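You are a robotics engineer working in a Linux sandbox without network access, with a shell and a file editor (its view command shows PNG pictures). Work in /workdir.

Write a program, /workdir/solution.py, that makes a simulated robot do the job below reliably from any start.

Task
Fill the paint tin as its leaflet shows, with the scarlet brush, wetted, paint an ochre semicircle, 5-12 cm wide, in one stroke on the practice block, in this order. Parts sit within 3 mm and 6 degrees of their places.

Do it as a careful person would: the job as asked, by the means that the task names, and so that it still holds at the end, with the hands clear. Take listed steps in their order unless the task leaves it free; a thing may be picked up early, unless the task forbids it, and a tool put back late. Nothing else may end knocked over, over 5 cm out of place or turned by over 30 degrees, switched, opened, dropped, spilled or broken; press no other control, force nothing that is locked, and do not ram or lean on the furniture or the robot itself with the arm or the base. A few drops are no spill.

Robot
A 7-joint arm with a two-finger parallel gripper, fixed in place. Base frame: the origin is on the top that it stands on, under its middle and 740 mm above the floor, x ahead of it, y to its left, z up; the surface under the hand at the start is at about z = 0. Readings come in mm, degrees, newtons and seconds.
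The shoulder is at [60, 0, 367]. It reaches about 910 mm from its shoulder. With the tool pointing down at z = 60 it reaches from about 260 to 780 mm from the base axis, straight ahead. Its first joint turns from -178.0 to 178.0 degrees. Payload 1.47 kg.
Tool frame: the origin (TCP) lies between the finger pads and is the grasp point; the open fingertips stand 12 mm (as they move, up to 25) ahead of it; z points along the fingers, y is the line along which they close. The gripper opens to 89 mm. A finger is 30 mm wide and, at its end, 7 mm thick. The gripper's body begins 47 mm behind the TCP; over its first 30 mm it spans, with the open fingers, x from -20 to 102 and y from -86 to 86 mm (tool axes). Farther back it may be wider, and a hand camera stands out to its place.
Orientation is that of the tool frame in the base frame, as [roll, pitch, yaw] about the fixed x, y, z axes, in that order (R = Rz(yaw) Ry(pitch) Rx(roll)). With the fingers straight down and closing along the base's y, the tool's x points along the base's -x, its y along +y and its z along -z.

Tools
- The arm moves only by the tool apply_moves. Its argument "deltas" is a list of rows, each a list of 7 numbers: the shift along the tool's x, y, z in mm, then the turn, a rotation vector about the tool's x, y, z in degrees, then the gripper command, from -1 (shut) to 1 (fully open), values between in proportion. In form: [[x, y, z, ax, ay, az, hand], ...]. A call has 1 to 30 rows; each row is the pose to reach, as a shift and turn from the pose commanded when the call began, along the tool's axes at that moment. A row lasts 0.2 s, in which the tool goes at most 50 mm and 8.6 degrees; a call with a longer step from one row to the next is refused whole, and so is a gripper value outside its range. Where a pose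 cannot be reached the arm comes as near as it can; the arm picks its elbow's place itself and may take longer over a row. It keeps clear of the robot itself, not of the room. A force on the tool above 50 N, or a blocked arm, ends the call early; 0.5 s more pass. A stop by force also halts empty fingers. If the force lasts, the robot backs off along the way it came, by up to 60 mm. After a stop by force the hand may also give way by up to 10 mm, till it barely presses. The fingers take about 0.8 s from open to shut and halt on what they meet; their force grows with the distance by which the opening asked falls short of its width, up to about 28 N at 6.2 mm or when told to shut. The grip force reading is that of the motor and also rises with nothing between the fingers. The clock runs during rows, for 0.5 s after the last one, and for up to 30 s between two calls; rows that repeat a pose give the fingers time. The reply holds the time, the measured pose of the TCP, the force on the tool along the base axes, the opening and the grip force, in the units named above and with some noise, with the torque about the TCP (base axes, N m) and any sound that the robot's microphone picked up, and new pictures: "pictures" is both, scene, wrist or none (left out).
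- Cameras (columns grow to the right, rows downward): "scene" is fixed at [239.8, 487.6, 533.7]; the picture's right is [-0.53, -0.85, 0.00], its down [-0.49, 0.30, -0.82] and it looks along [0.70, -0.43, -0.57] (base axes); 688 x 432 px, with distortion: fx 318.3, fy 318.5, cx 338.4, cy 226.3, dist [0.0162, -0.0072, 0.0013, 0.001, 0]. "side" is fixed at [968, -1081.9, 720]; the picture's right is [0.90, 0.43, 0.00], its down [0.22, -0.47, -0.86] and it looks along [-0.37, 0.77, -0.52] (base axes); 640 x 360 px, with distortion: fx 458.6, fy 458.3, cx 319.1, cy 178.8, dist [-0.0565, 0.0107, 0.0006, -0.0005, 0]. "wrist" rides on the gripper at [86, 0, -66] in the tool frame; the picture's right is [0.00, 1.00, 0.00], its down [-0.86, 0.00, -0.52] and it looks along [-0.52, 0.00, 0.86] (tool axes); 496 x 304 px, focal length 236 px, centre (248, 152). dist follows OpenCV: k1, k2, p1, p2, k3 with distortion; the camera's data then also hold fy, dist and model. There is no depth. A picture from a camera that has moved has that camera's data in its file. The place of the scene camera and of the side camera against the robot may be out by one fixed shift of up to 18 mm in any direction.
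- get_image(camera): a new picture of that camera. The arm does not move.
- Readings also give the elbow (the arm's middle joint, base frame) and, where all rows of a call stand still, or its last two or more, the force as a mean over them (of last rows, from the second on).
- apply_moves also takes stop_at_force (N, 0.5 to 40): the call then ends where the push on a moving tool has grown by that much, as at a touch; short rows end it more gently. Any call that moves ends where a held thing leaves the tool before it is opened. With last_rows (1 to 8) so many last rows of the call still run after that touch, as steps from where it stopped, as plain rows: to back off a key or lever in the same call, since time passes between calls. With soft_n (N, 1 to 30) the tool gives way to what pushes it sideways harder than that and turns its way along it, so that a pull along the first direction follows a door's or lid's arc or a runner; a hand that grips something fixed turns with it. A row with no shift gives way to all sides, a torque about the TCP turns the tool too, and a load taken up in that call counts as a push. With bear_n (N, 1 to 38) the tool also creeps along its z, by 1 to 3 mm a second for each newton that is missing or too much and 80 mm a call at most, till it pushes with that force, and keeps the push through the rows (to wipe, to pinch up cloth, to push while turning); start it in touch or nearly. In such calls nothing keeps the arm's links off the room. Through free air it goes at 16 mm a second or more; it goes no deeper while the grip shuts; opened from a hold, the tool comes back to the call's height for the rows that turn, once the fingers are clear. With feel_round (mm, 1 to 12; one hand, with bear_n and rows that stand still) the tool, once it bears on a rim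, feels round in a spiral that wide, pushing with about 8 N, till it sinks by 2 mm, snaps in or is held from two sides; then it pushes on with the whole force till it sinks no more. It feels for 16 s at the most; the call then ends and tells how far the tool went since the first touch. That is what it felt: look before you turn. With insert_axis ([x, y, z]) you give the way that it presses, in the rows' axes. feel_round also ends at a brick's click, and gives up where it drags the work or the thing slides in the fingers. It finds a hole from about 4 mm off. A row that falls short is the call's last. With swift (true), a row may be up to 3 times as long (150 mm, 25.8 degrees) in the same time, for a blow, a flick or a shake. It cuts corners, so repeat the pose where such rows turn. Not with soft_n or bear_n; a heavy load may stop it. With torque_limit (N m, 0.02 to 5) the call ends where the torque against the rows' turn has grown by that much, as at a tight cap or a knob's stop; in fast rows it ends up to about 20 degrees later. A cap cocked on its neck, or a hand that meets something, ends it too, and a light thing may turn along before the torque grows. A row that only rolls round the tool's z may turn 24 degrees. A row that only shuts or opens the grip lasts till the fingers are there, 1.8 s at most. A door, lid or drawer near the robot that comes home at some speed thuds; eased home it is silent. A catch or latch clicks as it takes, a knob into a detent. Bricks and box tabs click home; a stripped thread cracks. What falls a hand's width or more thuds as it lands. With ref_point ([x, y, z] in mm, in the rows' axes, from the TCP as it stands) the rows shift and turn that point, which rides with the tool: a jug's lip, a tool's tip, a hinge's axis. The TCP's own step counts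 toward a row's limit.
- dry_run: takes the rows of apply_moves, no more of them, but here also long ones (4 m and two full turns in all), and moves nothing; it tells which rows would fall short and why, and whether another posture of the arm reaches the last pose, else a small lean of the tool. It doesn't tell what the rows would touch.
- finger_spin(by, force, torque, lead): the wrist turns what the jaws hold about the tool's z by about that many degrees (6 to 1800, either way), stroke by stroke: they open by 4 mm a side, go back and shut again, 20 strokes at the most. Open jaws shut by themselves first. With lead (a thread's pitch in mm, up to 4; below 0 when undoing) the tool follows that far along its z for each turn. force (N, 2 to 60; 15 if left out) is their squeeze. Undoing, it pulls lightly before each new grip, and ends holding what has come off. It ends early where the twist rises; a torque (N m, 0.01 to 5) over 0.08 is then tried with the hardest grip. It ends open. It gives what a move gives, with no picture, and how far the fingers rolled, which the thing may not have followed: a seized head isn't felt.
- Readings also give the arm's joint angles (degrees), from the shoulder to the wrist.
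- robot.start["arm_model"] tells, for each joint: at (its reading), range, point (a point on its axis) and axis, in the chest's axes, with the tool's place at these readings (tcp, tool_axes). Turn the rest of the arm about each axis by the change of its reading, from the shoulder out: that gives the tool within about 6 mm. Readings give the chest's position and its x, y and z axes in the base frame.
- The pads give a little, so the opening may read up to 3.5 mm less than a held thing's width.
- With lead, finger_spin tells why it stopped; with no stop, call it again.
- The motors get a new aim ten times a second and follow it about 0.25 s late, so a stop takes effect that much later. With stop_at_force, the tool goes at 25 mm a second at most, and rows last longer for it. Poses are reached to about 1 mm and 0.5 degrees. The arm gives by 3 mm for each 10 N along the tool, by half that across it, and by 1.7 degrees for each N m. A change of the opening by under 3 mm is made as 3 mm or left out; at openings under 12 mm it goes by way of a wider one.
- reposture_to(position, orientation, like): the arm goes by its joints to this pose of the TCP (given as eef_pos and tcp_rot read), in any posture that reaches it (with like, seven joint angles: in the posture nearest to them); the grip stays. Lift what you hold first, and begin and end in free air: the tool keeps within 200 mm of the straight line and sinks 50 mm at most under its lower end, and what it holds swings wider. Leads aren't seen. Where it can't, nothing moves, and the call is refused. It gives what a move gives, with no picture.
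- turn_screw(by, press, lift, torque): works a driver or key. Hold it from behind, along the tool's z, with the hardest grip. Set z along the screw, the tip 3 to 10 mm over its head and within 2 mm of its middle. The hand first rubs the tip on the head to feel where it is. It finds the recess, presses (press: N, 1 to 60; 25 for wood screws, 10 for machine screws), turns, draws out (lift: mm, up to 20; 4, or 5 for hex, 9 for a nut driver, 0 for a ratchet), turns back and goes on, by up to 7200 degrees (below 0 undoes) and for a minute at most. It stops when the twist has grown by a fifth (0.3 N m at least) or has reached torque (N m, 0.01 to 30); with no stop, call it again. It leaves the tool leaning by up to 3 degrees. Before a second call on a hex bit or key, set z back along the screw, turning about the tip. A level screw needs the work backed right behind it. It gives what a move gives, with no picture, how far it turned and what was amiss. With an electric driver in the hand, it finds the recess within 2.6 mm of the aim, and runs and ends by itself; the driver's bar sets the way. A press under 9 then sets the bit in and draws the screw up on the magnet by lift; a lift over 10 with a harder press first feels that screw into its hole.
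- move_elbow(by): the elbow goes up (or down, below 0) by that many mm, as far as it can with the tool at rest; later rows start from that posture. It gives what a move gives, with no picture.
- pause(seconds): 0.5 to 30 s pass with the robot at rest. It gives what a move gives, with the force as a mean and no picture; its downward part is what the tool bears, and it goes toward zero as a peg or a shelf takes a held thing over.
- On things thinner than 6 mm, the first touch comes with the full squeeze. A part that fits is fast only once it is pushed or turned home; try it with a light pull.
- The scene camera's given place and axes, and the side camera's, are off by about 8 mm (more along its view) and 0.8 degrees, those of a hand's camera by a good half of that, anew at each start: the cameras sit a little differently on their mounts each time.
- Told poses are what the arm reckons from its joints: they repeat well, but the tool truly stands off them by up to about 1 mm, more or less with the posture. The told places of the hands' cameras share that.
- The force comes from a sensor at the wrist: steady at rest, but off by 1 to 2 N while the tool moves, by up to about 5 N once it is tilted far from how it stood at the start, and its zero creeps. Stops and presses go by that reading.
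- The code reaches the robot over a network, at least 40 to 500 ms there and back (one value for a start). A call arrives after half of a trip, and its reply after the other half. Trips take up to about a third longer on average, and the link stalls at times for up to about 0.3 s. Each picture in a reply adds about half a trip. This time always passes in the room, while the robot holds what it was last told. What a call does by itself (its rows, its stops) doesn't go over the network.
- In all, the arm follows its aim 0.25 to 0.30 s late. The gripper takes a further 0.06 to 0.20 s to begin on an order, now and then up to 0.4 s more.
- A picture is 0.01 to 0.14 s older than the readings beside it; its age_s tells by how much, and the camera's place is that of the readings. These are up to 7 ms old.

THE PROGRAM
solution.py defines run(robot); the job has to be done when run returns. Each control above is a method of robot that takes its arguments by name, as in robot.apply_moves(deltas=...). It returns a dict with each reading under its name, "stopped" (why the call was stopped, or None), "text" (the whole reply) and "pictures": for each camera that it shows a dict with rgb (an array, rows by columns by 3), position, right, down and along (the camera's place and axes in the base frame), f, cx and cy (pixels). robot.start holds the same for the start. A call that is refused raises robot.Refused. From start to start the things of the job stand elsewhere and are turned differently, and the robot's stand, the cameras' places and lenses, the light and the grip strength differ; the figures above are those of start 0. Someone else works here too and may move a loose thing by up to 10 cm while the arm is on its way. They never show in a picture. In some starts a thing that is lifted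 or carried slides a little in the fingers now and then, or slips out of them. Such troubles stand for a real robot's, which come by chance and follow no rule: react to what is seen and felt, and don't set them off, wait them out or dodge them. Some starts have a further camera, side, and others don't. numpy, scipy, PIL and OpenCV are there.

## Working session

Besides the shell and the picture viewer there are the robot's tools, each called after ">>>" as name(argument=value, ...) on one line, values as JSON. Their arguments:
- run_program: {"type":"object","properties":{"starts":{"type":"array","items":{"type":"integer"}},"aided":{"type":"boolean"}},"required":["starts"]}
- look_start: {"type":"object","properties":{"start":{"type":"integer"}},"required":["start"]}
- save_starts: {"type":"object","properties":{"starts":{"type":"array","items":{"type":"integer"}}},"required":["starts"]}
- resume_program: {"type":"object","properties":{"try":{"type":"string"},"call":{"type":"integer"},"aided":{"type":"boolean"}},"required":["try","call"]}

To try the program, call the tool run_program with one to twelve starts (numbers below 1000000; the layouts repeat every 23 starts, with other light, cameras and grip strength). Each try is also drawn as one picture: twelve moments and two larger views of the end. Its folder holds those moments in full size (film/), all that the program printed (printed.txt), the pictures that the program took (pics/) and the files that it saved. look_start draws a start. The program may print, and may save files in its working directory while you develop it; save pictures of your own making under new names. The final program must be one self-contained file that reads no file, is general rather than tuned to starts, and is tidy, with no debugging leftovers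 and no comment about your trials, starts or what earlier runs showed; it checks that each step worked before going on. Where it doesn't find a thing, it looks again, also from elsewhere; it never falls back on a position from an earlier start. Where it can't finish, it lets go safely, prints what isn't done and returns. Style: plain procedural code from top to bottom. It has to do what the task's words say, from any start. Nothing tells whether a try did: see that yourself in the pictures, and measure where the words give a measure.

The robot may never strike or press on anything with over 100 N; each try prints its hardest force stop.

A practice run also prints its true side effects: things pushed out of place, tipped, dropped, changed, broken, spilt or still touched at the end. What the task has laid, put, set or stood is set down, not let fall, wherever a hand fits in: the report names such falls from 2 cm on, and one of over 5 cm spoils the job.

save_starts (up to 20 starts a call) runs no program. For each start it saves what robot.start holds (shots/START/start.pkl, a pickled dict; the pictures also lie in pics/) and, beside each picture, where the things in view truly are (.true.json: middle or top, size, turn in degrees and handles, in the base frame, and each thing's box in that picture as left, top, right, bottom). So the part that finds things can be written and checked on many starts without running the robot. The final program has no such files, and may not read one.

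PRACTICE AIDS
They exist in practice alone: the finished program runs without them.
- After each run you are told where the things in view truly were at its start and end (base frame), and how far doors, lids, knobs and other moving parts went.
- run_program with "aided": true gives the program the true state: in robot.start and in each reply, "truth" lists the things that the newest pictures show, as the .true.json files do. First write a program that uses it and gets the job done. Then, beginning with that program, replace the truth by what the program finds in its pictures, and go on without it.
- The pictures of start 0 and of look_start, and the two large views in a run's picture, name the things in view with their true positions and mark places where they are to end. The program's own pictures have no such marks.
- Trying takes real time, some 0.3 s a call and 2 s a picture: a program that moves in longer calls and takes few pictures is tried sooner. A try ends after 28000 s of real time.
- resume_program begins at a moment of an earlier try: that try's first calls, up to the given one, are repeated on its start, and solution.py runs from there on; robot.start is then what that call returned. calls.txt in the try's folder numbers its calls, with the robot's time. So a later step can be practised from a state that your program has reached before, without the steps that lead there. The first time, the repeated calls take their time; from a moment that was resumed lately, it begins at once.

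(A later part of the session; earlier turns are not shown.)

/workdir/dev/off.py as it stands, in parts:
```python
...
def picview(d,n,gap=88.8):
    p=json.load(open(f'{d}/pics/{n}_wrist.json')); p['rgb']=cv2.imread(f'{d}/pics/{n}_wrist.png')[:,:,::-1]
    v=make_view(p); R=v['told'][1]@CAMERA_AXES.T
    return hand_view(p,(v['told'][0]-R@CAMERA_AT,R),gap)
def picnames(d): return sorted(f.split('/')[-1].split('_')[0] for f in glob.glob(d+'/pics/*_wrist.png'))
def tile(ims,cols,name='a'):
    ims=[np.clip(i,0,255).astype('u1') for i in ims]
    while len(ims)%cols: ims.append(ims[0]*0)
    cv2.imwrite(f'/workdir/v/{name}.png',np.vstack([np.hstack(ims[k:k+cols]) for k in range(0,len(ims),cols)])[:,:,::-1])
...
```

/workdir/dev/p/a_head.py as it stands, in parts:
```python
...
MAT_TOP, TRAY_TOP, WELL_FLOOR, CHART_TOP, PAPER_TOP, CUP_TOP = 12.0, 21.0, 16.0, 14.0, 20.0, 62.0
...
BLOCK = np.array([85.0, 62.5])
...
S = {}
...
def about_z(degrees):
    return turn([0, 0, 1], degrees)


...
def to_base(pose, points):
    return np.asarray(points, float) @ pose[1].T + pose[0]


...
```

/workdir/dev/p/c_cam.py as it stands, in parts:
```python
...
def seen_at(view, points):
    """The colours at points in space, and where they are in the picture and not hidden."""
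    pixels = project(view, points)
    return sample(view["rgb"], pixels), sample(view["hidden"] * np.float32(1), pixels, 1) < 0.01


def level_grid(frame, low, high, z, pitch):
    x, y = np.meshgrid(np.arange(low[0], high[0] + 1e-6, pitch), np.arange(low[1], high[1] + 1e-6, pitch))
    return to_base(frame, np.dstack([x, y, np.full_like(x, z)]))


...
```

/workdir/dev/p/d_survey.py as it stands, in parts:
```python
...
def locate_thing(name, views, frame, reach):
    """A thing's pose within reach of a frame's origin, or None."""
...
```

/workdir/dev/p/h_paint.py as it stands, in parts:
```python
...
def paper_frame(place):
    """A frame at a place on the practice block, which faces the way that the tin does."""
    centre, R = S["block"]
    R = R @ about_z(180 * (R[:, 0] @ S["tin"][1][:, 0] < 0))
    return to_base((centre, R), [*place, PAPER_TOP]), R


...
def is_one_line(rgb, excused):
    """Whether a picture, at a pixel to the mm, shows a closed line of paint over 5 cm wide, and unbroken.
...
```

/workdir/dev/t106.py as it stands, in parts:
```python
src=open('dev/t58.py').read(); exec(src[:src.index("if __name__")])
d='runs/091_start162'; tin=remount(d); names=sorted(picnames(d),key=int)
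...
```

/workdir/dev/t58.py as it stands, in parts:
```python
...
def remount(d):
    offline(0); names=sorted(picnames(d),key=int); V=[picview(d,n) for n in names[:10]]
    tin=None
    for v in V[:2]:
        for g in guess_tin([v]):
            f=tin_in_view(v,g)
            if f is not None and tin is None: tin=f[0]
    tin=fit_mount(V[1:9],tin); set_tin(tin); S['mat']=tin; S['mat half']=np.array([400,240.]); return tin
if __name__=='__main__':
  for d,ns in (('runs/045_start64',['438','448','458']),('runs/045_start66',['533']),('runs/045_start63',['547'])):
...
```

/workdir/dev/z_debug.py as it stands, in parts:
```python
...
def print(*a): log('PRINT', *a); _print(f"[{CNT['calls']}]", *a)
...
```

View /workdir/runs/104_start182/film.png

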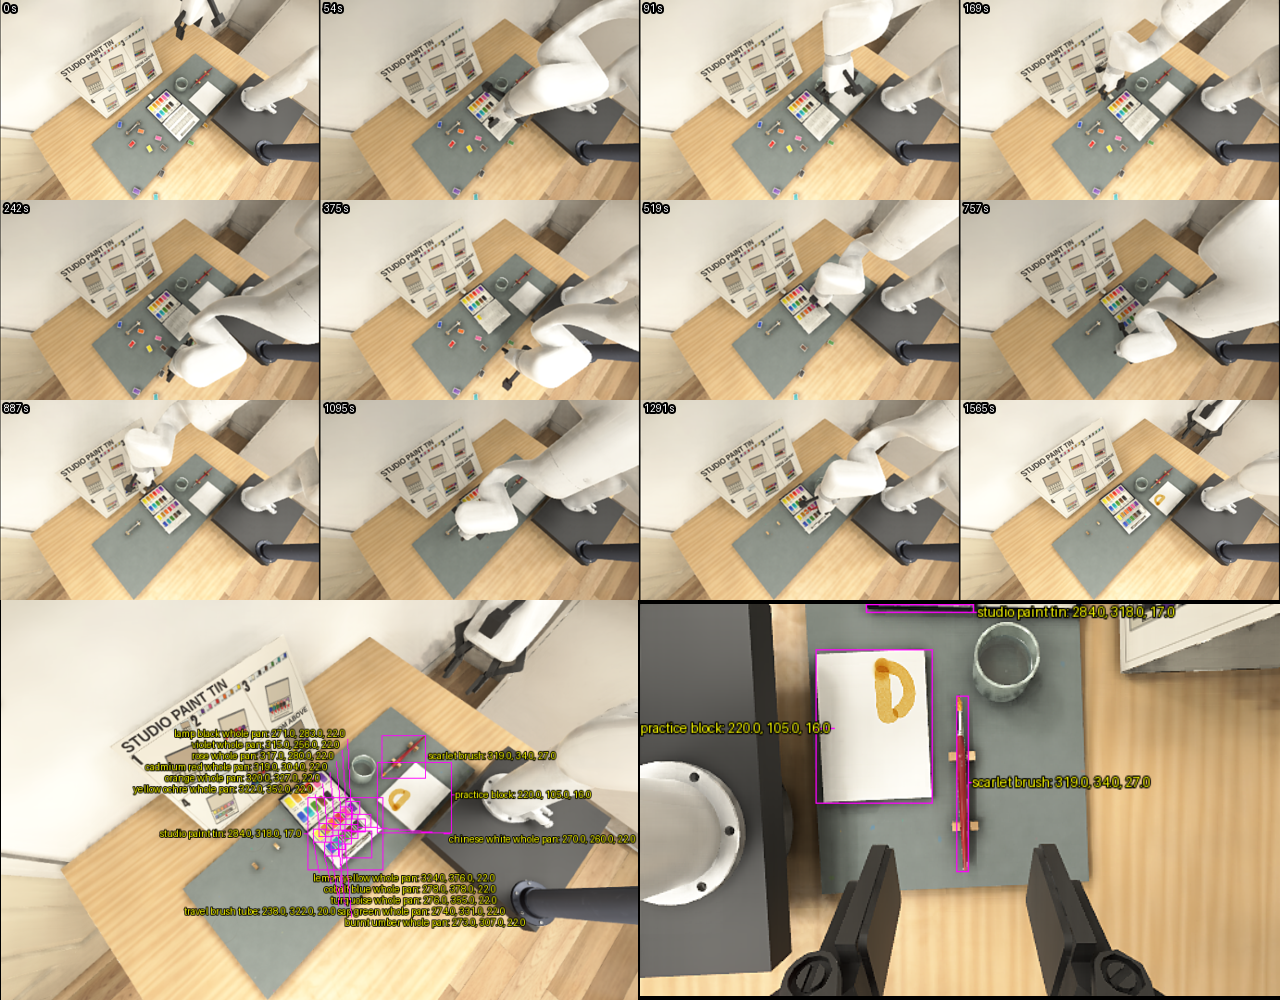

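```bash
cd /workdir && cat dev/p/h_paint.py
```

```text
# ---------------------------------------------------------------- painting
#
# A hold on the brush is (side, tilt, aside, ahead, lever): side 0 has the camera towards the handle's end
# and 180 towards the tip, and tilt is the tool's tilt at which the brush lies level. Under a push of a few
# newtons the brush pivots between the pads, about a point that lies aside and ahead of the TCP and a
# lever's length from the tip. So the tip is kept on a surface by rolling the hand steadily about that
# point, by the "feed".

def brush_tool(hold, tip, yaw, slope, feed=0.0):
    """The tool's pose with the brush's tip at a point and its handle rising at a slope towards yaw."""
    side, tilt, aside, ahead, lever = hold
    sign = -1 if side else 1
    R = hand_down(yaw + side, tilt + (slope + feed) * sign)
    return tip + about_z(yaw) @ about_y(-slope) @ [lever, 0, 0] + R @ [aside * sign, 0, -ahead], R


def pivoted(hold, feed):
    side, tilt, *pivot = hold
    return side, tilt + feed * (-1 if side else 1), *pivot


def on_brush(hold, along, across=(0,)):
    """Points of the held brush in the tool's frame, by their distances from its tip and from its axis."""
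    return to_local(brush_tool(hold, np.zeros(3), 0, 0), grid_points(along, across, (0,)))


def brush_balls(hold):
    along = np.arange(0, 201, 12.5)
    return np.c_[on_brush(hold, along), np.minimum(along / 3, 5)]


def keep_brush(hold):
    S["hold"], S["load"] = hold, brush_balls(hold)


def measure_brush(view):
    """Note how far the brush has slid in the fingers, by where its scarlet handle begins."""
    along = np.arange(30, 62, 0.25)
    points = to_base(tool_pose(), on_brush(S["hold"], along, np.arange(-2, 2.1, 0.5)))
    rgb = seen_at(view, points)[0].reshape(len(along), -1, 3)
    redness = np.median((rgb[..., 0] - rgb[..., 1]) / (rgb.sum(axis=2) + 30), axis=1)
    rise = gaussian_filter1d(redness, 4, order=1)
    if rise.max() < 0.012:
        raise Trouble("the brush does not show in the fingers as it should")
    keep_brush((*S["hold"][:4], S["hold"][4] + FERRULE_END - along[rise.argmax()]))


def lying_brush_tool(hold, pose, level):
    return brush_tool(hold, to_base(pose, [-100, 0, level]), heading(pose[1][:, 0]), 0)


def steepening_feed(hold):
    """The feed that brings the brush as near the fingers' direction as it can be pressed."""
    return hold[1] - 45


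def steepening_path(hold, yaw, slope):
    """Each path is a list of (tip, slope, feed). This one presses the handle's end on a free place."""
    tip = S["free place"] + 2.5 * UP - about_z(yaw) @ about_y(-slope) @ [200, 0, 0]
    return [(tip, slope, feed) for feed in np.linspace(0, steepening_feed(hold) - 1.5, 16)]


def dipping_path(hold, yaw, slope):
    return [(S["cup"][0] - about_z(yaw) @ [11, 0, 0] + UP * 30, slope, 0)]


def rubbing_path(hold, yaw, slope):
    return [(to_base(well_pose(OCHRE), [0, 5 * np.sin(k * np.pi / 4), PAN[2]]), slope, feed)
            for k, feed in enumerate(np.linspace(2, RUB_FEED + 1, 73))]


def chatter(path, yaw):
    """How apt the tip is to hop, as it does where a steep brush is pushed along."""
    return max(-(b[0] - a[0]) @ about_z(yaw)[:, 0] / (np.linalg.norm(b[0] - a[0]) + 0.1) * np.tan(np.radians(a[1]))
               for a, b in zip(path, path[1:] + path[-1:]))


def paper_frame(place):
    """A frame at a place on the practice block, which faces the way that the tin does."""
    centre, R = S["block"]
    R = R @ about_z(180 * (R[:, 0] @ S["tin"][1][:, 0] < 0))
    return to_base((centre, R), [*place, PAPER_TOP]), R


def stroke_path(hold, yaw, slope):
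    """The semicircle, gone round in the smoothest way."""
    angles = np.linspace(0, np.pi, 10)
    figure = np.r_[np.c_[-np.cos(angles), np.sin(angles), 0 * angles], grid_points((0.33, -0.33, -1), (0,), (0,))]
    paths = []
    for mirror, order in itertools.product((1, -1), (1, -1)):
        tips = FIGURE_RADIUS * (figure[::order] * [mirror, 1, 1] - [0, 0.5, 0])
        tips = to_base(paper_frame(S["figure place"]), tips)
        run = np.r_[0, np.cumsum(np.linalg.norm(np.diff(tips, axis=0), axis=1))]
        landing = [(tips[0], slope, feed) for feed in (-6, -3, 0)]
        paths.append(landing + [(tip, slope + (LAST_SLOPE - slope) * part, 3 + (STROKE_FEED - 3) * part)
                                for tip, part in zip(tips, run / run[-1])])
    return min(paths, key=lambda path: chatter(path, yaw))


# For each stage: its path, the slopes that suit it, and the height from which the brush comes down.
STAGES = {"steepen": (steepening_path, (-25, -21), HOVER), "dip": (dipping_path, (50, 45, 55), CUP_TOP + 20),
          "rub": (rubbing_path, (40, 35), HOVER), "stroke": (stroke_path, (27, 31, 35, 39), HOVER)}


def plan_stage(name, hold):
    """The direction and slope of the brush in which the arm best does a stage, or None."""
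    path_for, slopes, top = STAGES[name]
    load, plans = brush_balls(hold), []
    for slope, yaw in itertools.product(slopes, range(0, 360, 20)):
        path = path_for(hold, yaw, slope)
        poses = [brush_tool(hold, tip, yaw, *rest) for tip, *rest in path]
        checked = poses[::len(poses) // 17 + 1] + [poses[-1], (poses[-1][0] + 30 * UP, poses[-1][1])]
        raised = load[to_base(poses[0], load[:, :3])[:, 2] > top + 20]
        room = min(hand_room(*pose, 10, ("clutter",), raised) for pose in checked)
        reach = plan_reach(*poses[0], 10, (), load, top) if room > 3 else None
        end = reach and follow_poses(reach["hover"], checked, 10, ("clutter",), room=1, margin=8)
        if end is not None and within_limits(reach["hover"], 8):
            cost = awkwardness(reach["hover"]) + awkwardness(end) + 3 * abs(slopes[0] - slope) + 2 * max(0, 20 - room)
            cost += 80 * chatter(path, yaw) * (name == "stroke")
            plans.append({**reach, "yaw": yaw, "slope": slope, "start": path[0][0], "poses": poses, "cost": cost})
    return min(plans, key=lambda plan: plan["cost"] + 0.5 * effort(plan["hover"]), default=None)


def brush_grips(places):
    """The ways to take the brush at distances from its tip, each as deep in the fingers as the floor allows."""
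    level, plans = brush_level(), []
    for along, side, tilt in itertools.product(places, (180, 0), (0, 10, 19, 22, 26, 31)):
        floor = max(*levels_near(to_base(S["brush"], [along - 100, 0, 0]), 20), 0 if brush_on_rests() else level - 5)
        aside = 15 - tilt / 6
        grip, lever = (side, -tilt if side else tilt, aside), along - aside
        p, R = lying_brush_tool((*grip, tip_ahead(10), lever), S["brush"], level)
        depth = min(12, (p[2] - lowest(R, 10) - floor - 1.5) / -R[2, 2])
        hold = *grip, tip_ahead(10) - depth, lever
        reach = plan_reach(*lying_brush_tool(hold, S["brush"], level), 30, ("brush",), brush_balls(hold))
        if depth > 1 and reach is not None:
            cost = 2 * awkwardness(reach["hover"]) + 3 * (12 - depth) + abs(along - BRUSH_GRIP)
            plans.append({**reach, "hold": hold, "cost": cost})
    return plans


def painting_grips():
    """Choose a blank place on the block: the grips, with the tip in the camera's sight, that do for all stages."""
    grips = [plan for plan in brush_grips([BRUSH_GRIP]) if plan["hold"][0] == 180]
    blank = [place for place in FIGURE_PLACES if place not in S["figures"]]
    for place in sorted(blank, key=lambda place: abs(np.linalg.norm(paper_frame(place)[0] - S["shoulder"]) - 600)):
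        S["figure place"], plans = place, []
        for plan in grips:
            stages = [plan_stage(name, pivoted(plan["hold"], steepening_feed(plan["hold"]) + feed))
                      for name, feed in (("dip", 0), ("rub", 0), ("stroke", RUB_FEED))]
            if all(stages):
                plans.append({**plan, "cost": plan["cost"] + sum(stage["cost"] for stage in stages)})
        if plans:
            return plans
    raise Trouble("no blank place on the block can be painted on")


def brush_on_rests():
    x, y, _ = to_local(S["brush home"], S["brush"][0])
    return abs(x) < 30 and abs(y) < 5 and S["brush"][1][:, 0] @ S["brush home"][1][:, 0] > 0.99


def brush_level():
    """The height of the brush's middle: on its rests, or on the highest things on both sides of its balance."""
    if brush_on_rests():
        return BRUSH_LEVEL
    along = range(-95, 96, 10)
    points = to_base(S["brush"], grid_points(along, (0,), (0,)))
    floor = {x: TRAY_TOP if on_tin(point) else levels_near(point, 0)[0] for x, point in zip(along, points)}
    return 5 + max(np.interp(-10, (a, b), (floor[a], floor[b])) for a in along for b in along if a < -10 < b)


def take_brush(plans):
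    if not plans:
        raise Trouble("no way to hold the brush")
    plan = min(plans, key=lambda option: option["cost"])
    score, pose = refine_thing("brush", [hover_over(plan)], S["brush"], brush_level())
    if score < 0.45 or abs(to_local(S["brush"], pose[0])[1]) > 4:
        raise Trouble("the brush is no longer as it was")
    drop_box("brush")
    take(plan, 9.7)
    S["held"] = "brush"
    keep_brush(plan["hold"])


def go_to_stage(name):
    plan = plan_stage(name, S["hold"])
    carry_to(plan)
    return plan


def steepen_brush():
    """Pivot the brush in the fingers, so that its tip points more nearly the way that they do."""
    plans = []
    for S["free place"] in free_places(60)[S["chance"].integers(3):39:3]:
        plans.append(plan_stage("steepen", S["hold"]))
    plan = min(filter(None, plans), key=lambda option: option["cost"], default=None)
    carry_to(plan)
    if move_to(*plan["poses"][0], 8, stop_at_force=8) or run_rows(plan["poses"], stop_at_force=15):
        raise Trouble("the brush did not pivot")
    keep_brush(pivoted(S["hold"], steepening_feed(S["hold"])))
    withdraw()


def wet_brush():
    plan = go_to_stage("dip")
    p, R = plan["tool"]
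    move_to(p + plan["lift"], R)
    if move_to(p, R, 5, stop_at_force=4):
        raise Trouble("the brush met something in the cup")
    command("pause", seconds=1.5)
    check_hold()
    withdraw(10)


def lift_brush(feed, level):
    keep_brush(pivoted(S["hold"], feed))
    move_by(UP * (HOVER - level + 3), 8)
    S["way out"] = None


def take_up_paint():
    """Feel for the ochre paint with the tip, and rub on it."""
    find_tin_again()
    plan = go_to_stage("rub")
    measure_brush(look())
    yaw, slope = plan["yaw"], plan["slope"]
    path = rubbing_path(S["hold"], yaw, slope)
    high = touch_down(*brush_tool(S["hold"], path[0][0], yaw, slope), 2, 9)
    if abs(high) > 8:
        raise Trouble("the tip did not meet the paint where it should")
    keep_brush(pivoted(S["hold"], -np.degrees(high / S["hold"][4] / np.cos(np.radians(slope)))))
    for first in range(0, len(path), 25):
        run_rows([brush_tool(S["hold"], tip, yaw, *rest) for tip, *rest in path[first:first + 25]], stop_at_force=15)
    lift_brush(RUB_FEED, WELL_FLOOR + 2 * PAN[2])


def tuft_is_ochre(view):
    """Whether the held brush's tuft shows a strong yellow, against the white of the block."""
    points = to_base(tool_pose(), on_brush(S["hold"], TUFT + np.arange(-4, 4.1, 0.5), np.arange(-4, 4.1, 0.5)))
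    tuft = seen_at(view, points)[0] / S["white"]
    paper = seen_at(view, level_grid(S["block"], -BLOCK, BLOCK, PAPER_TOP, 3))[0].mean(axis=2)
    return np.percentile(tuft[:, 0] - tuft[:, 2], 85) > 0.45 * np.percentile(paper, 75)


def make_stroke():
    """The whole figure in one slow call, from above the paper to above it again."""
    view = find_again("block", 230)
    measure_brush(view)
    if not tuft_is_ochre(view):
        raise Trouble("the brush did not take up enough paint")
    plan = go_to_stage("stroke")
    poses, S["figures"][S["figure place"]] = plan["poses"], plan["start"]
    stopped = run_rows(poses + [(poses[-1][0] + 8 * UP, poses[-1][1])], stop_at_force=20)
    lift_brush(STROKE_FEED - 1, PAPER_TOP)
    if stopped:
        raise Trouble("the stroke was cut short")


def plan_laying(hold, pose, level):
    """How to lay the brush down at a pose, or None. Where the hand cannot tilt enough, it is pressed level there."""
    side, level_at, *pivot = hold
    for lean in sorted(range(-45, 46), key=abs):
        tool = lying_brush_tool((side, level_at + lean, *pivot), pose, level)
        reach = plan_reach(*tool, 26, ("brush",), brush_balls(hold))
        if reach is not None and hand_room(*tool, 10, ("clutter", "brush")) > 1:
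            return {**reach, "pose": pose, "force": 11 if lean else 4}
    return None


def plan_return(hold):
    """How to lay the brush on its rests with the fingers between them, or None."""
    along = hold[2] + hold[4]
    home = to_base(S["brush home"], [np.clip(along, 93, 123) - along, 0, 0]), S["brush home"][1]
    return plan_laying(hold, home, BRUSH_LEVEL)


def return_brush():
    """Lay the brush on its rests; where its hold does not allow that, on a free place, to be taken anew."""
    plan = plan_return(S["hold"])
    for place in free_places(100):
        plan = plan or plan_laying(S["hold"], (place * [1, 1, 0], S["brush home"][1]), place[2] + 15)
    carry_to(plan)
    touch_down(*plan["tool"], plan["force"], 1.5)
    let_go(26)
    set_thing("brush", plan["pose"])


def put_brush_away():
    """See that the brush lies on its rests, and put it there if it does not."""
    find_again("brush", 200)
    if brush_on_rests():
        return True
    take_brush([plan for plan in brush_grips([BRUSH_GRIP, 72, 130]) if plan_return(plan["hold"])])
    return_brush()
    return False


def is_one_line(rgb, excused):
    """Whether a picture, at a pixel to the mm, shows a closed line of paint over 5 cm wide, and unbroken.

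    Where the tip has hopped, the line has a gap, a neck, or a narrow dark spot where its parts overlap.
    """
    line = warmth(rgb) > np.percentile(warmth(rgb)[~excused], 15) + 0.06
    core = distance_transform_edt(np.pad(line | excused, 1))[1:-1, 1:-1] > 4.5
    enclosed = binary_fill_holes(core) & ~line & ~excused
    if enclosed.sum() < 80 or np.count_nonzero(line.sum(axis=0) > 3) < 55:
        return False
    density = np.log(np.median(rgb[enclosed, 1]) / (cv2.GaussianBlur(rgb[..., 1], (0, 0), 0.6) + 1))
    broad = cv2.morphologyEx(density, cv2.MORPH_OPEN, cv2.getStructuringElement(cv2.MORPH_ELLIPSE, (11, 11)))
    spots = density - broad > 0.47 * np.maximum(broad, np.median(density[core & ~excused]))
    return np.sum(spots & core & ~excused) < 4


def semicircle_shows():
    """Look at the last figure on the block. Its two ends may overlap."""
    place, start = list(S["figures"].items())[-1]
    set_opening(89)
    view = find_again("block", 230)
    points = level_grid(paper_frame(place), (-42, -30), (42, 30), 0, 1)
    rgb, visible = seen_at(view, points)
    return is_one_line(rgb, ~visible | (np.linalg.norm(points - start, axis=2) < 17))


def paint():
    """One try at the semicircle, on a blank place of the block: True once it shows there."""
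    if S["figures"] and semicircle_shows():
        return True
    find_again("block", 230)
    find_again("cup", 190)
    if not put_brush_away():
        return False
    take_brush(painting_grips())
    steepen_brush()
    wet_brush()
    take_up_paint()
    make_stroke()
    return_brush()
    return semicircle_shows()
```

```bash
cd /workdir && cat dev/p/y_main.py; cat dev/p/a_head.py
```

```text
# ---------------------------------------------------------------- the job

def set_up(robot):
    S.clear()
    S.update({"robot": robot, "now": robot.start, "grip": 1.0, "load": None, "held": None, "way out": None,
              "boxes": {}, "packed": {}, "hands": {}, "mount": np.zeros(6), "gain": 1.0, "edges": pan_edges(),
              "seated": set(), "pans": [], "failed grips": [], "failed searches": 0, "figures": {},
              "numbers": itertools.count(), "chance": np.random.default_rng(0)})
    learn_arm(robot.start)
    stand_obstacles()


def get_bearings():
    """Find the tin, settle the camera's mounting on it, and go over the bench round it."""
    set_tin(find_tin())
    room_obstacles()
    set_tin(calibrate(S["tin"]))
    room_obstacles()
    S["survey"] = views = survey(300)
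    find_mat(views)
    for name in THINGS:
        frame = S["tin"][0] * [1, 1, 0], S["tin"][1]
        pose = locate_thing(name, views, frame, 450) or locate_thing(name, survey(240), frame, 450)
        if pose is None:
            raise Trouble(f"the {name} was not found")
        set_thing(name, pose)
    for name in RESTS:
        note_rests(name)
    S["tube level"], S["brush home"] = TUBE_LEVEL, S["brush"]
    keep_above(CLUTTER_TOP)
    examine_spots(loose_spots(views), lambda: len(S["pans"]) == len(NAMES))
    return True


def stand_clear():
    withdraw()
    for height in (150, 80, 40):
        p, R = tool_pose()
        q = follow_poses(joints(), [(p + UP * height * t, R) for t in (0.3, 0.6, 1)], opening(), ("clutter",))
        if q is not None:
            move_by(UP * height)
            return


def run(robot):
    set_up(robot)
    steps = [("finding the things", get_bearings, 2)]
    steps += [(f"the {name} pan", fill_well, 24, i) for i, name in enumerate(NAMES)]
    steps += [("the tube", stow_tube, 12), ("the semicircle", paint, 6), ("putting the brush back", put_brush_away, 4)]
    for done, (_, *step) in enumerate(steps):
        if not keep_trying(*step):
            print("Not done: " + ", ".join(name for name, *_ in steps[done:]))
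            break
    else:
        print("The tin is filled and the semicircle is painted.")
    try:
        if S["held"] is not None:
            recover()
        if S["held"] is not None:
            set_down_here()
        stand_clear()
    except Trouble as trouble:
        print(f"The hand could not be moved clear: {trouble}")
"""Fill the paint tin as its leaflet shows, then paint an ochre semicircle on the practice block.

Lengths are in mm and angles in degrees. A pose is a pair (position, rotation matrix) in the base
frame. The tin's own frame has x along the rows of wells and y towards the open lid.
"""
import contextlib
import itertools

import cv2
import numpy as np
from scipy.ndimage import binary_fill_holes, distance_transform_edt, gaussian_filter1d
from scipy.optimize import least_squares
from scipy.spatial.transform import Rotation

# The leaflet's order: the row by the hinge from left to right, then the front row, then the tube.
NAMES = ["lemon yellow", "yellow ochre", "orange", "cadmium red", "rose", "violet",
         "cobalt blue", "turquoise", "sap green", "burnt umber", "lamp black", "chinese white"]
COLOURS = np.array([[235, 215, 30], [190, 140, 45], [238, 110, 20], [210, 35, 30], [225, 90, 160],
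                    [95, 45, 150], [35, 70, 185], [25, 150, 155], [60, 135, 35], [100, 58, 35],
                    [35, 35, 38], [235, 235, 228]], float)
HUES = np.array([58, 37, 19, 1, -36, -96, -129, -174, 108])
OCHRE, UMBER, BLACK, WHITE = 1, 9, 10, 11
EDGE_CONTRAST, LEAST_WHITE = 1.2, 195.0
MAT_GREY = (105, 113, 110)

# Sizes of the things. Heights count from the table top.
MAT_TOP, TRAY_TOP, WELL_FLOOR, CHART_TOP, PAPER_TOP, CUP_TOP = 12.0, 21.0, 16.0, 14.0, 20.0, 62.0
TRAY = np.array([79.15, 60.05])
TIN_PARTS = {"tray": ((-81, -62), (81, 71, TRAY_TOP)), "lid": ((-81, 62), (81, 188, CHART_TOP + 0.5)),
             "left rim": ((-81, 62), (-74, 188, TRAY_TOP)), "right rim": ((74, 62), (81, 188, TRAY_TOP)),
             "far rim": ((-81, 179), (81, 188, TRAY_TOP))}
WELLS = np.array([[-59.5 + 23.8 * i, y] for y in (36.0, -10.0) for i in range(6)])
SWATCHES = np.array([[-59.7 + 23.9 * i, y, CHART_TOP] for y in (160.2, 105.0) for i in range(6)])
GROOVE = np.array([0.0, -46.5])
PAN, PAINT, LETTERING, STRIPE = np.array([9.5, 15.0, 5.5]), (8.2, 13.7), 2.0, -2.2
BLOCK = np.array([85.0, 62.5])
CUP_RADIUS, TUBE_LEVEL, BRUSH_LEVEL = 33.0, 24.0, 27.0
TUBE_RADIUS, BAND, GROOVE_LEVEL, TUBE_LIKENESS = 4.5, 45.0, 20.5, 40.0
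RESTS = {"tube": ((-35.5, 35.5), (4.5, 10, 12.5)), "brush": ((-31, 49), (6, 15, 14))}
BENCH_LOW, BENCH_HIGH, LEAFLET_LEAN = (-450, -310), (450, 290), 25.0

# Places on the brush, from its tip; the angles by which it pivots in the fingers; the figure it paints.
TUFT, FERRULE_END, BRUSH_GRIP = 10.0, 46.0, 98.0
RUB_FEED, STROKE_FEED, LAST_SLOPE = 6.0, 64.0, 19.0
FIGURE_RADIUS, FIGURE_PLACES = 30.0, [(-40, -28), (40, -28), (-40, 28), (40, 28)]

# The hand: its camera, and how far the fingertips stand ahead of the TCP at each opening.
CAMERA_AT = np.array([86.0, 0.0, -66.0])
CAMERA_AXES = Rotation.from_matrix([[0, -0.8557, -0.5175], [1, 0, 0], [0, -0.5175, 0.8557]]).as_matrix()
TIP_GAPS, TIP_AHEAD = [0, 9, 19, 30, 40, 50, 70, 89], [24.5, 25.2, 25.3, 25.0, 24.1, 22.9, 19.0, 12.0]
UP = np.array([0.0, 0.0, 1.0])

# Things are carried with their lowest point at HOVER, over everything but the cup.
CLUTTER_TOP, HOVER = 35.0, 46.0

S = {}


class Trouble(Exception):
    """A step did not work out; the caller may look again and retry."""


# ---------------------------------------------------------------- geometry

def turn(axis, degrees):
    return cv2.Rodrigues(np.asarray(axis, float) * np.radians(degrees))[0]


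def about_x(degrees):
    return turn([1, 0, 0], degrees)


def about_y(degrees):
    return turn([0, 1, 0], degrees)


def about_z(degrees):
    return turn([0, 0, 1], degrees)


def rotation_vector(R):
    return Rotation.from_matrix(R).as_rotvec(degrees=True)


def unit(v):
    return np.asarray(v, float) / np.linalg.norm(v)


def wrap(degrees, period=360):
    return (degrees + period / 2) % period - period / 2


def heading(v):
    return float(np.degrees(np.arctan2(v[1], v[0])))


def hand_down(yaw, tilt=0.0):
    """Fingers down with the camera on the side that yaw points to; a positive tilt lifts the camera."""
    return about_z(yaw) @ np.diag([1.0, -1.0, -1.0]) @ about_y(tilt)


def flat_pose(x, y, yaw, z=0.0):
    return np.array([x, y, z], float), about_z(yaw)


def to_base(pose, points):
    return np.asarray(points, float) @ pose[1].T + pose[0]


def to_local(pose, points):
    return (np.asarray(points, float) - pose[0]) @ pose[1]


def grid_points(*axes):
    return np.array(list(itertools.product(*axes)), float)


def tip_ahead(gap):
    return float(np.interp(gap, TIP_GAPS, TIP_AHEAD))
```

```bash
cd /workdir && tail -n 110 runs/104_start182/calls.txt | cut -c1-170
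```

```text
540 1181.3 s reposture_to
541 1182.5 s apply_moves
542 1185.0 s reposture_to
543 1186.1 s apply_moves
544 1188.2 s reposture_to
545 1189.2 s apply_moves
546 1202.1 s apply_moves
547 1204.5 s reposture_to
548 1205.6 s apply_moves
549 1207.5 s apply_moves
550 1210.1 s apply_moves
551 1211.9 s apply_moves
552 1213.6 s apply_moves
553 1225.2 s reposture_to
554 1227.8 s reposture_to
555 1229.7 s reposture_to
556 1231.7 s reposture_to
557 1234.2 s apply_moves
558 1238.3 s apply_moves
559 1240.0 s apply_moves
560 1242.7 s reposture_to
561 1244.7 s reposture_to
562 1246.7 s reposture_to
563 1248.6 s reposture_to
564 1249.8 s apply_moves
565 1253.1 s apply_moves
566 1255.4 s pause
567 1257.8 s apply_moves
568 1259.8 s reposture_to
569 1260.9 s apply_moves
570 1264.1 s reposture_to
571 1265.5 s reposture_to
572 1266.5 s apply_moves
573 1268.0 s apply_moves
574 1271.7 s apply_moves
575 1277.5 s apply_moves
576 1283.4 s apply_moves
577 1289.0 s apply_moves
578 1290.7 s apply_moves
579 1293.4 s reposture_to
580 1296.0 s reposture_to
581 1297.1 s apply_moves
582 1300.6 s reposture_to
583 1309.4 s apply_moves
584 1311.3 s apply_moves
585 1313.0 s reposture_to
586 1314.4 s apply_moves
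587 1319.7 s apply_moves
588 1321.6 s apply_moves
589 1323.2 s apply_moves
590 1325.3 s apply_moves
591 1327.8 s reposture_to
592 1330.1 s reposture_to
593 1331.2 s apply_moves
594 1333.2 s apply_moves
595 1334.4 s reposture_to
596 1335.5 s apply_moves
597 1337.4 s reposture_to
598 1338.6 s apply_moves
599 1341.2 s reposture_to
600 1342.2 s apply_moves
601 1344.2 s reposture_to
602 1345.2 s apply_moves
603 1374.4 s pause
604 1376.4 s apply_moves
605 1378.0 s apply_moves
606 1379.7 s reposture_to
607 1380.8 s apply_moves
608 1382.7 s reposture_to
609 1383.8 s apply_moves
610 1386.3 s reposture_to
611 1387.4 s apply_moves
612 1389.4 s reposture_to
613 1390.5 s apply_moves
614 1420.1 s pause
615 1421.8 s apply_moves
616 1423.7 s apply_moves
617 1425.2 s reposture_to
618 1426.4 s apply_moves
619 1428.3 s reposture_to
620 1429.4 s apply_moves
621 1432.1 s reposture_to
622 1433.2 s apply_moves
623 1435.2 s reposture_to
624 1436.3 s apply_moves
625 1466.5 s pause
626 1468.2 s apply_moves
627 1470.0 s apply_moves
628 1471.6 s reposture_to
629 1472.8 s apply_moves
630 1474.7 s reposture_to
631 1475.9 s apply_moves
632 1478.5 s reposture_to
633 1479.7 s apply_moves
634 1481.7 s reposture_to
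635 1482.8 s apply_moves
636 1512.8 s pause
637 1514.7 s apply_moves
638 1516.6 s apply_moves
639 1518.2 s reposture_to
640 1519.3 s apply_moves
641 1521.2 s reposture_to
642 1522.5 s apply_moves
643 1525.1 s reposture_to
644 1526.1 s apply_moves
645 1528.8 s reposture_to
646 1530.8 s apply_moves
647 1561.0 s pause
648 1562.9 s apply_moves
649 1565.1 s apply_moves
```

```bash
cd /workdir && sed -n 1,60p dev/t58.py; cat > dev/t104.py <<'EOF'
import os
src=open('dev/t58.py').read(); exec(src[:src.index("if __name__")])
d='runs/104_start182'
names=sorted(picnames(d),key=int)
tin=remount(d)
print(tin[0], names[-30:])
guess=(np.array([220.,105,0]),about_z(-90))
ims=[]
for nm in names:
    if int(nm)<588: continue
    v=picview(d,nm); blk=locate_thing('block',[v],guess,60)
    if blk is None or seen_at(v,level_grid(blk,-BLOCK,BLOCK,PAPER_TOP,4))[1].mean()<0.9: continue
    S['block']=blk; S['tin']=tin
    pts=level_grid(paper_frame((-40,28)),(-42,-30),(42,30),0,1)
    rgb,vis=seen_at(v,pts)
    big=seen_at(v,level_grid(paper_frame((-40,28)),(-45,-33),(45,33),0,0.25))[0][::-1].copy()
    res=[]
    for s in (-30,30):
        start=to_base(paper_frame((-40,28)),[s,-15,0])
        res.append(bool(is_one_line(rgb,~vis|(np.linalg.norm(pts-start,axis=2)<17))))
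    print(nm,res)
    cv2.putText(big,nm,(5,22),0,0.8,(0,0,255),2); ims.append(big)
tile(ims[:6],3,'c')
EOF
python3 dev/t104.py
```

```text
exec(open('dev/off.py').read()); new=measure_tube
t=open('dev/g_fill_v2.txt').read(); exec(t[t.index('def measure_tube'):t.index('def note_tube')]); old=measure_tube
def remount(d):
    offline(0); names=sorted(picnames(d),key=int); V=[picview(d,n) for n in names[:10]]
    tin=None
    for v in V[:2]:
        for g in guess_tin([v]):
            f=tin_in_view(v,g)
            if f is not None and tin is None: tin=f[0]
    tin=fit_mount(V[1:9],tin); set_tin(tin); S['mat']=tin; S['mat half']=np.array([400,240.]); return tin
if __name__=='__main__':
  for d,ns in (('runs/045_start64',['438','448','458']),('runs/045_start66',['533']),('runs/045_start63',['547'])):
    tin=remount(d); print(d,S['mount'],tin[0]); g=(to_base(tin,[-200,150,0])*[1,1,0],tin[1])
    for n in ns:
        v=picview(d,n,30); R=v['told'][1]@CAMERA_AXES.T; print(n,v['told'][0]-R@CAMERA_AT)
        for f in (old,new):
            r=f(v,g,24); print('  ',r and (to_local(g,r[0][0]),round(wrap(heading(r[0][1][:,0])-heading(g[1][:,0])),1),round(r[1],1)))
[229.05 309.42   0.  ] ['588', '594', '598', '600', '602', '605', '627', '630', '640', '652', '655', '657', '659', '661', '667', '669', '671', '673', '678', '680', '682', '684', '690', '692', '694', '696', '701', '703', '705', '707']Traceback (most recent call last):
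  File "/workdir/dev/t104.py", line 20, in <module>
    res.append(bool(is_one_line(rgb,~vis|(np.linalg.norm(pts-start,axis=2)<17))))
                    ~~~~~~~~~~~^^^^^^^^^^^^^^^^^^^^^^^^^^^^^^^^^^^^^^^^^^^^^^^^
  File "/workdir/dev/p/h_paint.py", line 303, in is_one_line
    line = warmth(rgb) > np.percentile(warmth(rgb)[~excused], 15) + 0.06
           ~~~~~~^^^^^
  File "/workdir/dev/p/d_survey.py", line 132, in warmth
    rgb = rgb / S["white"]
                ~^^^^^^^^^
KeyError: 'white'
```

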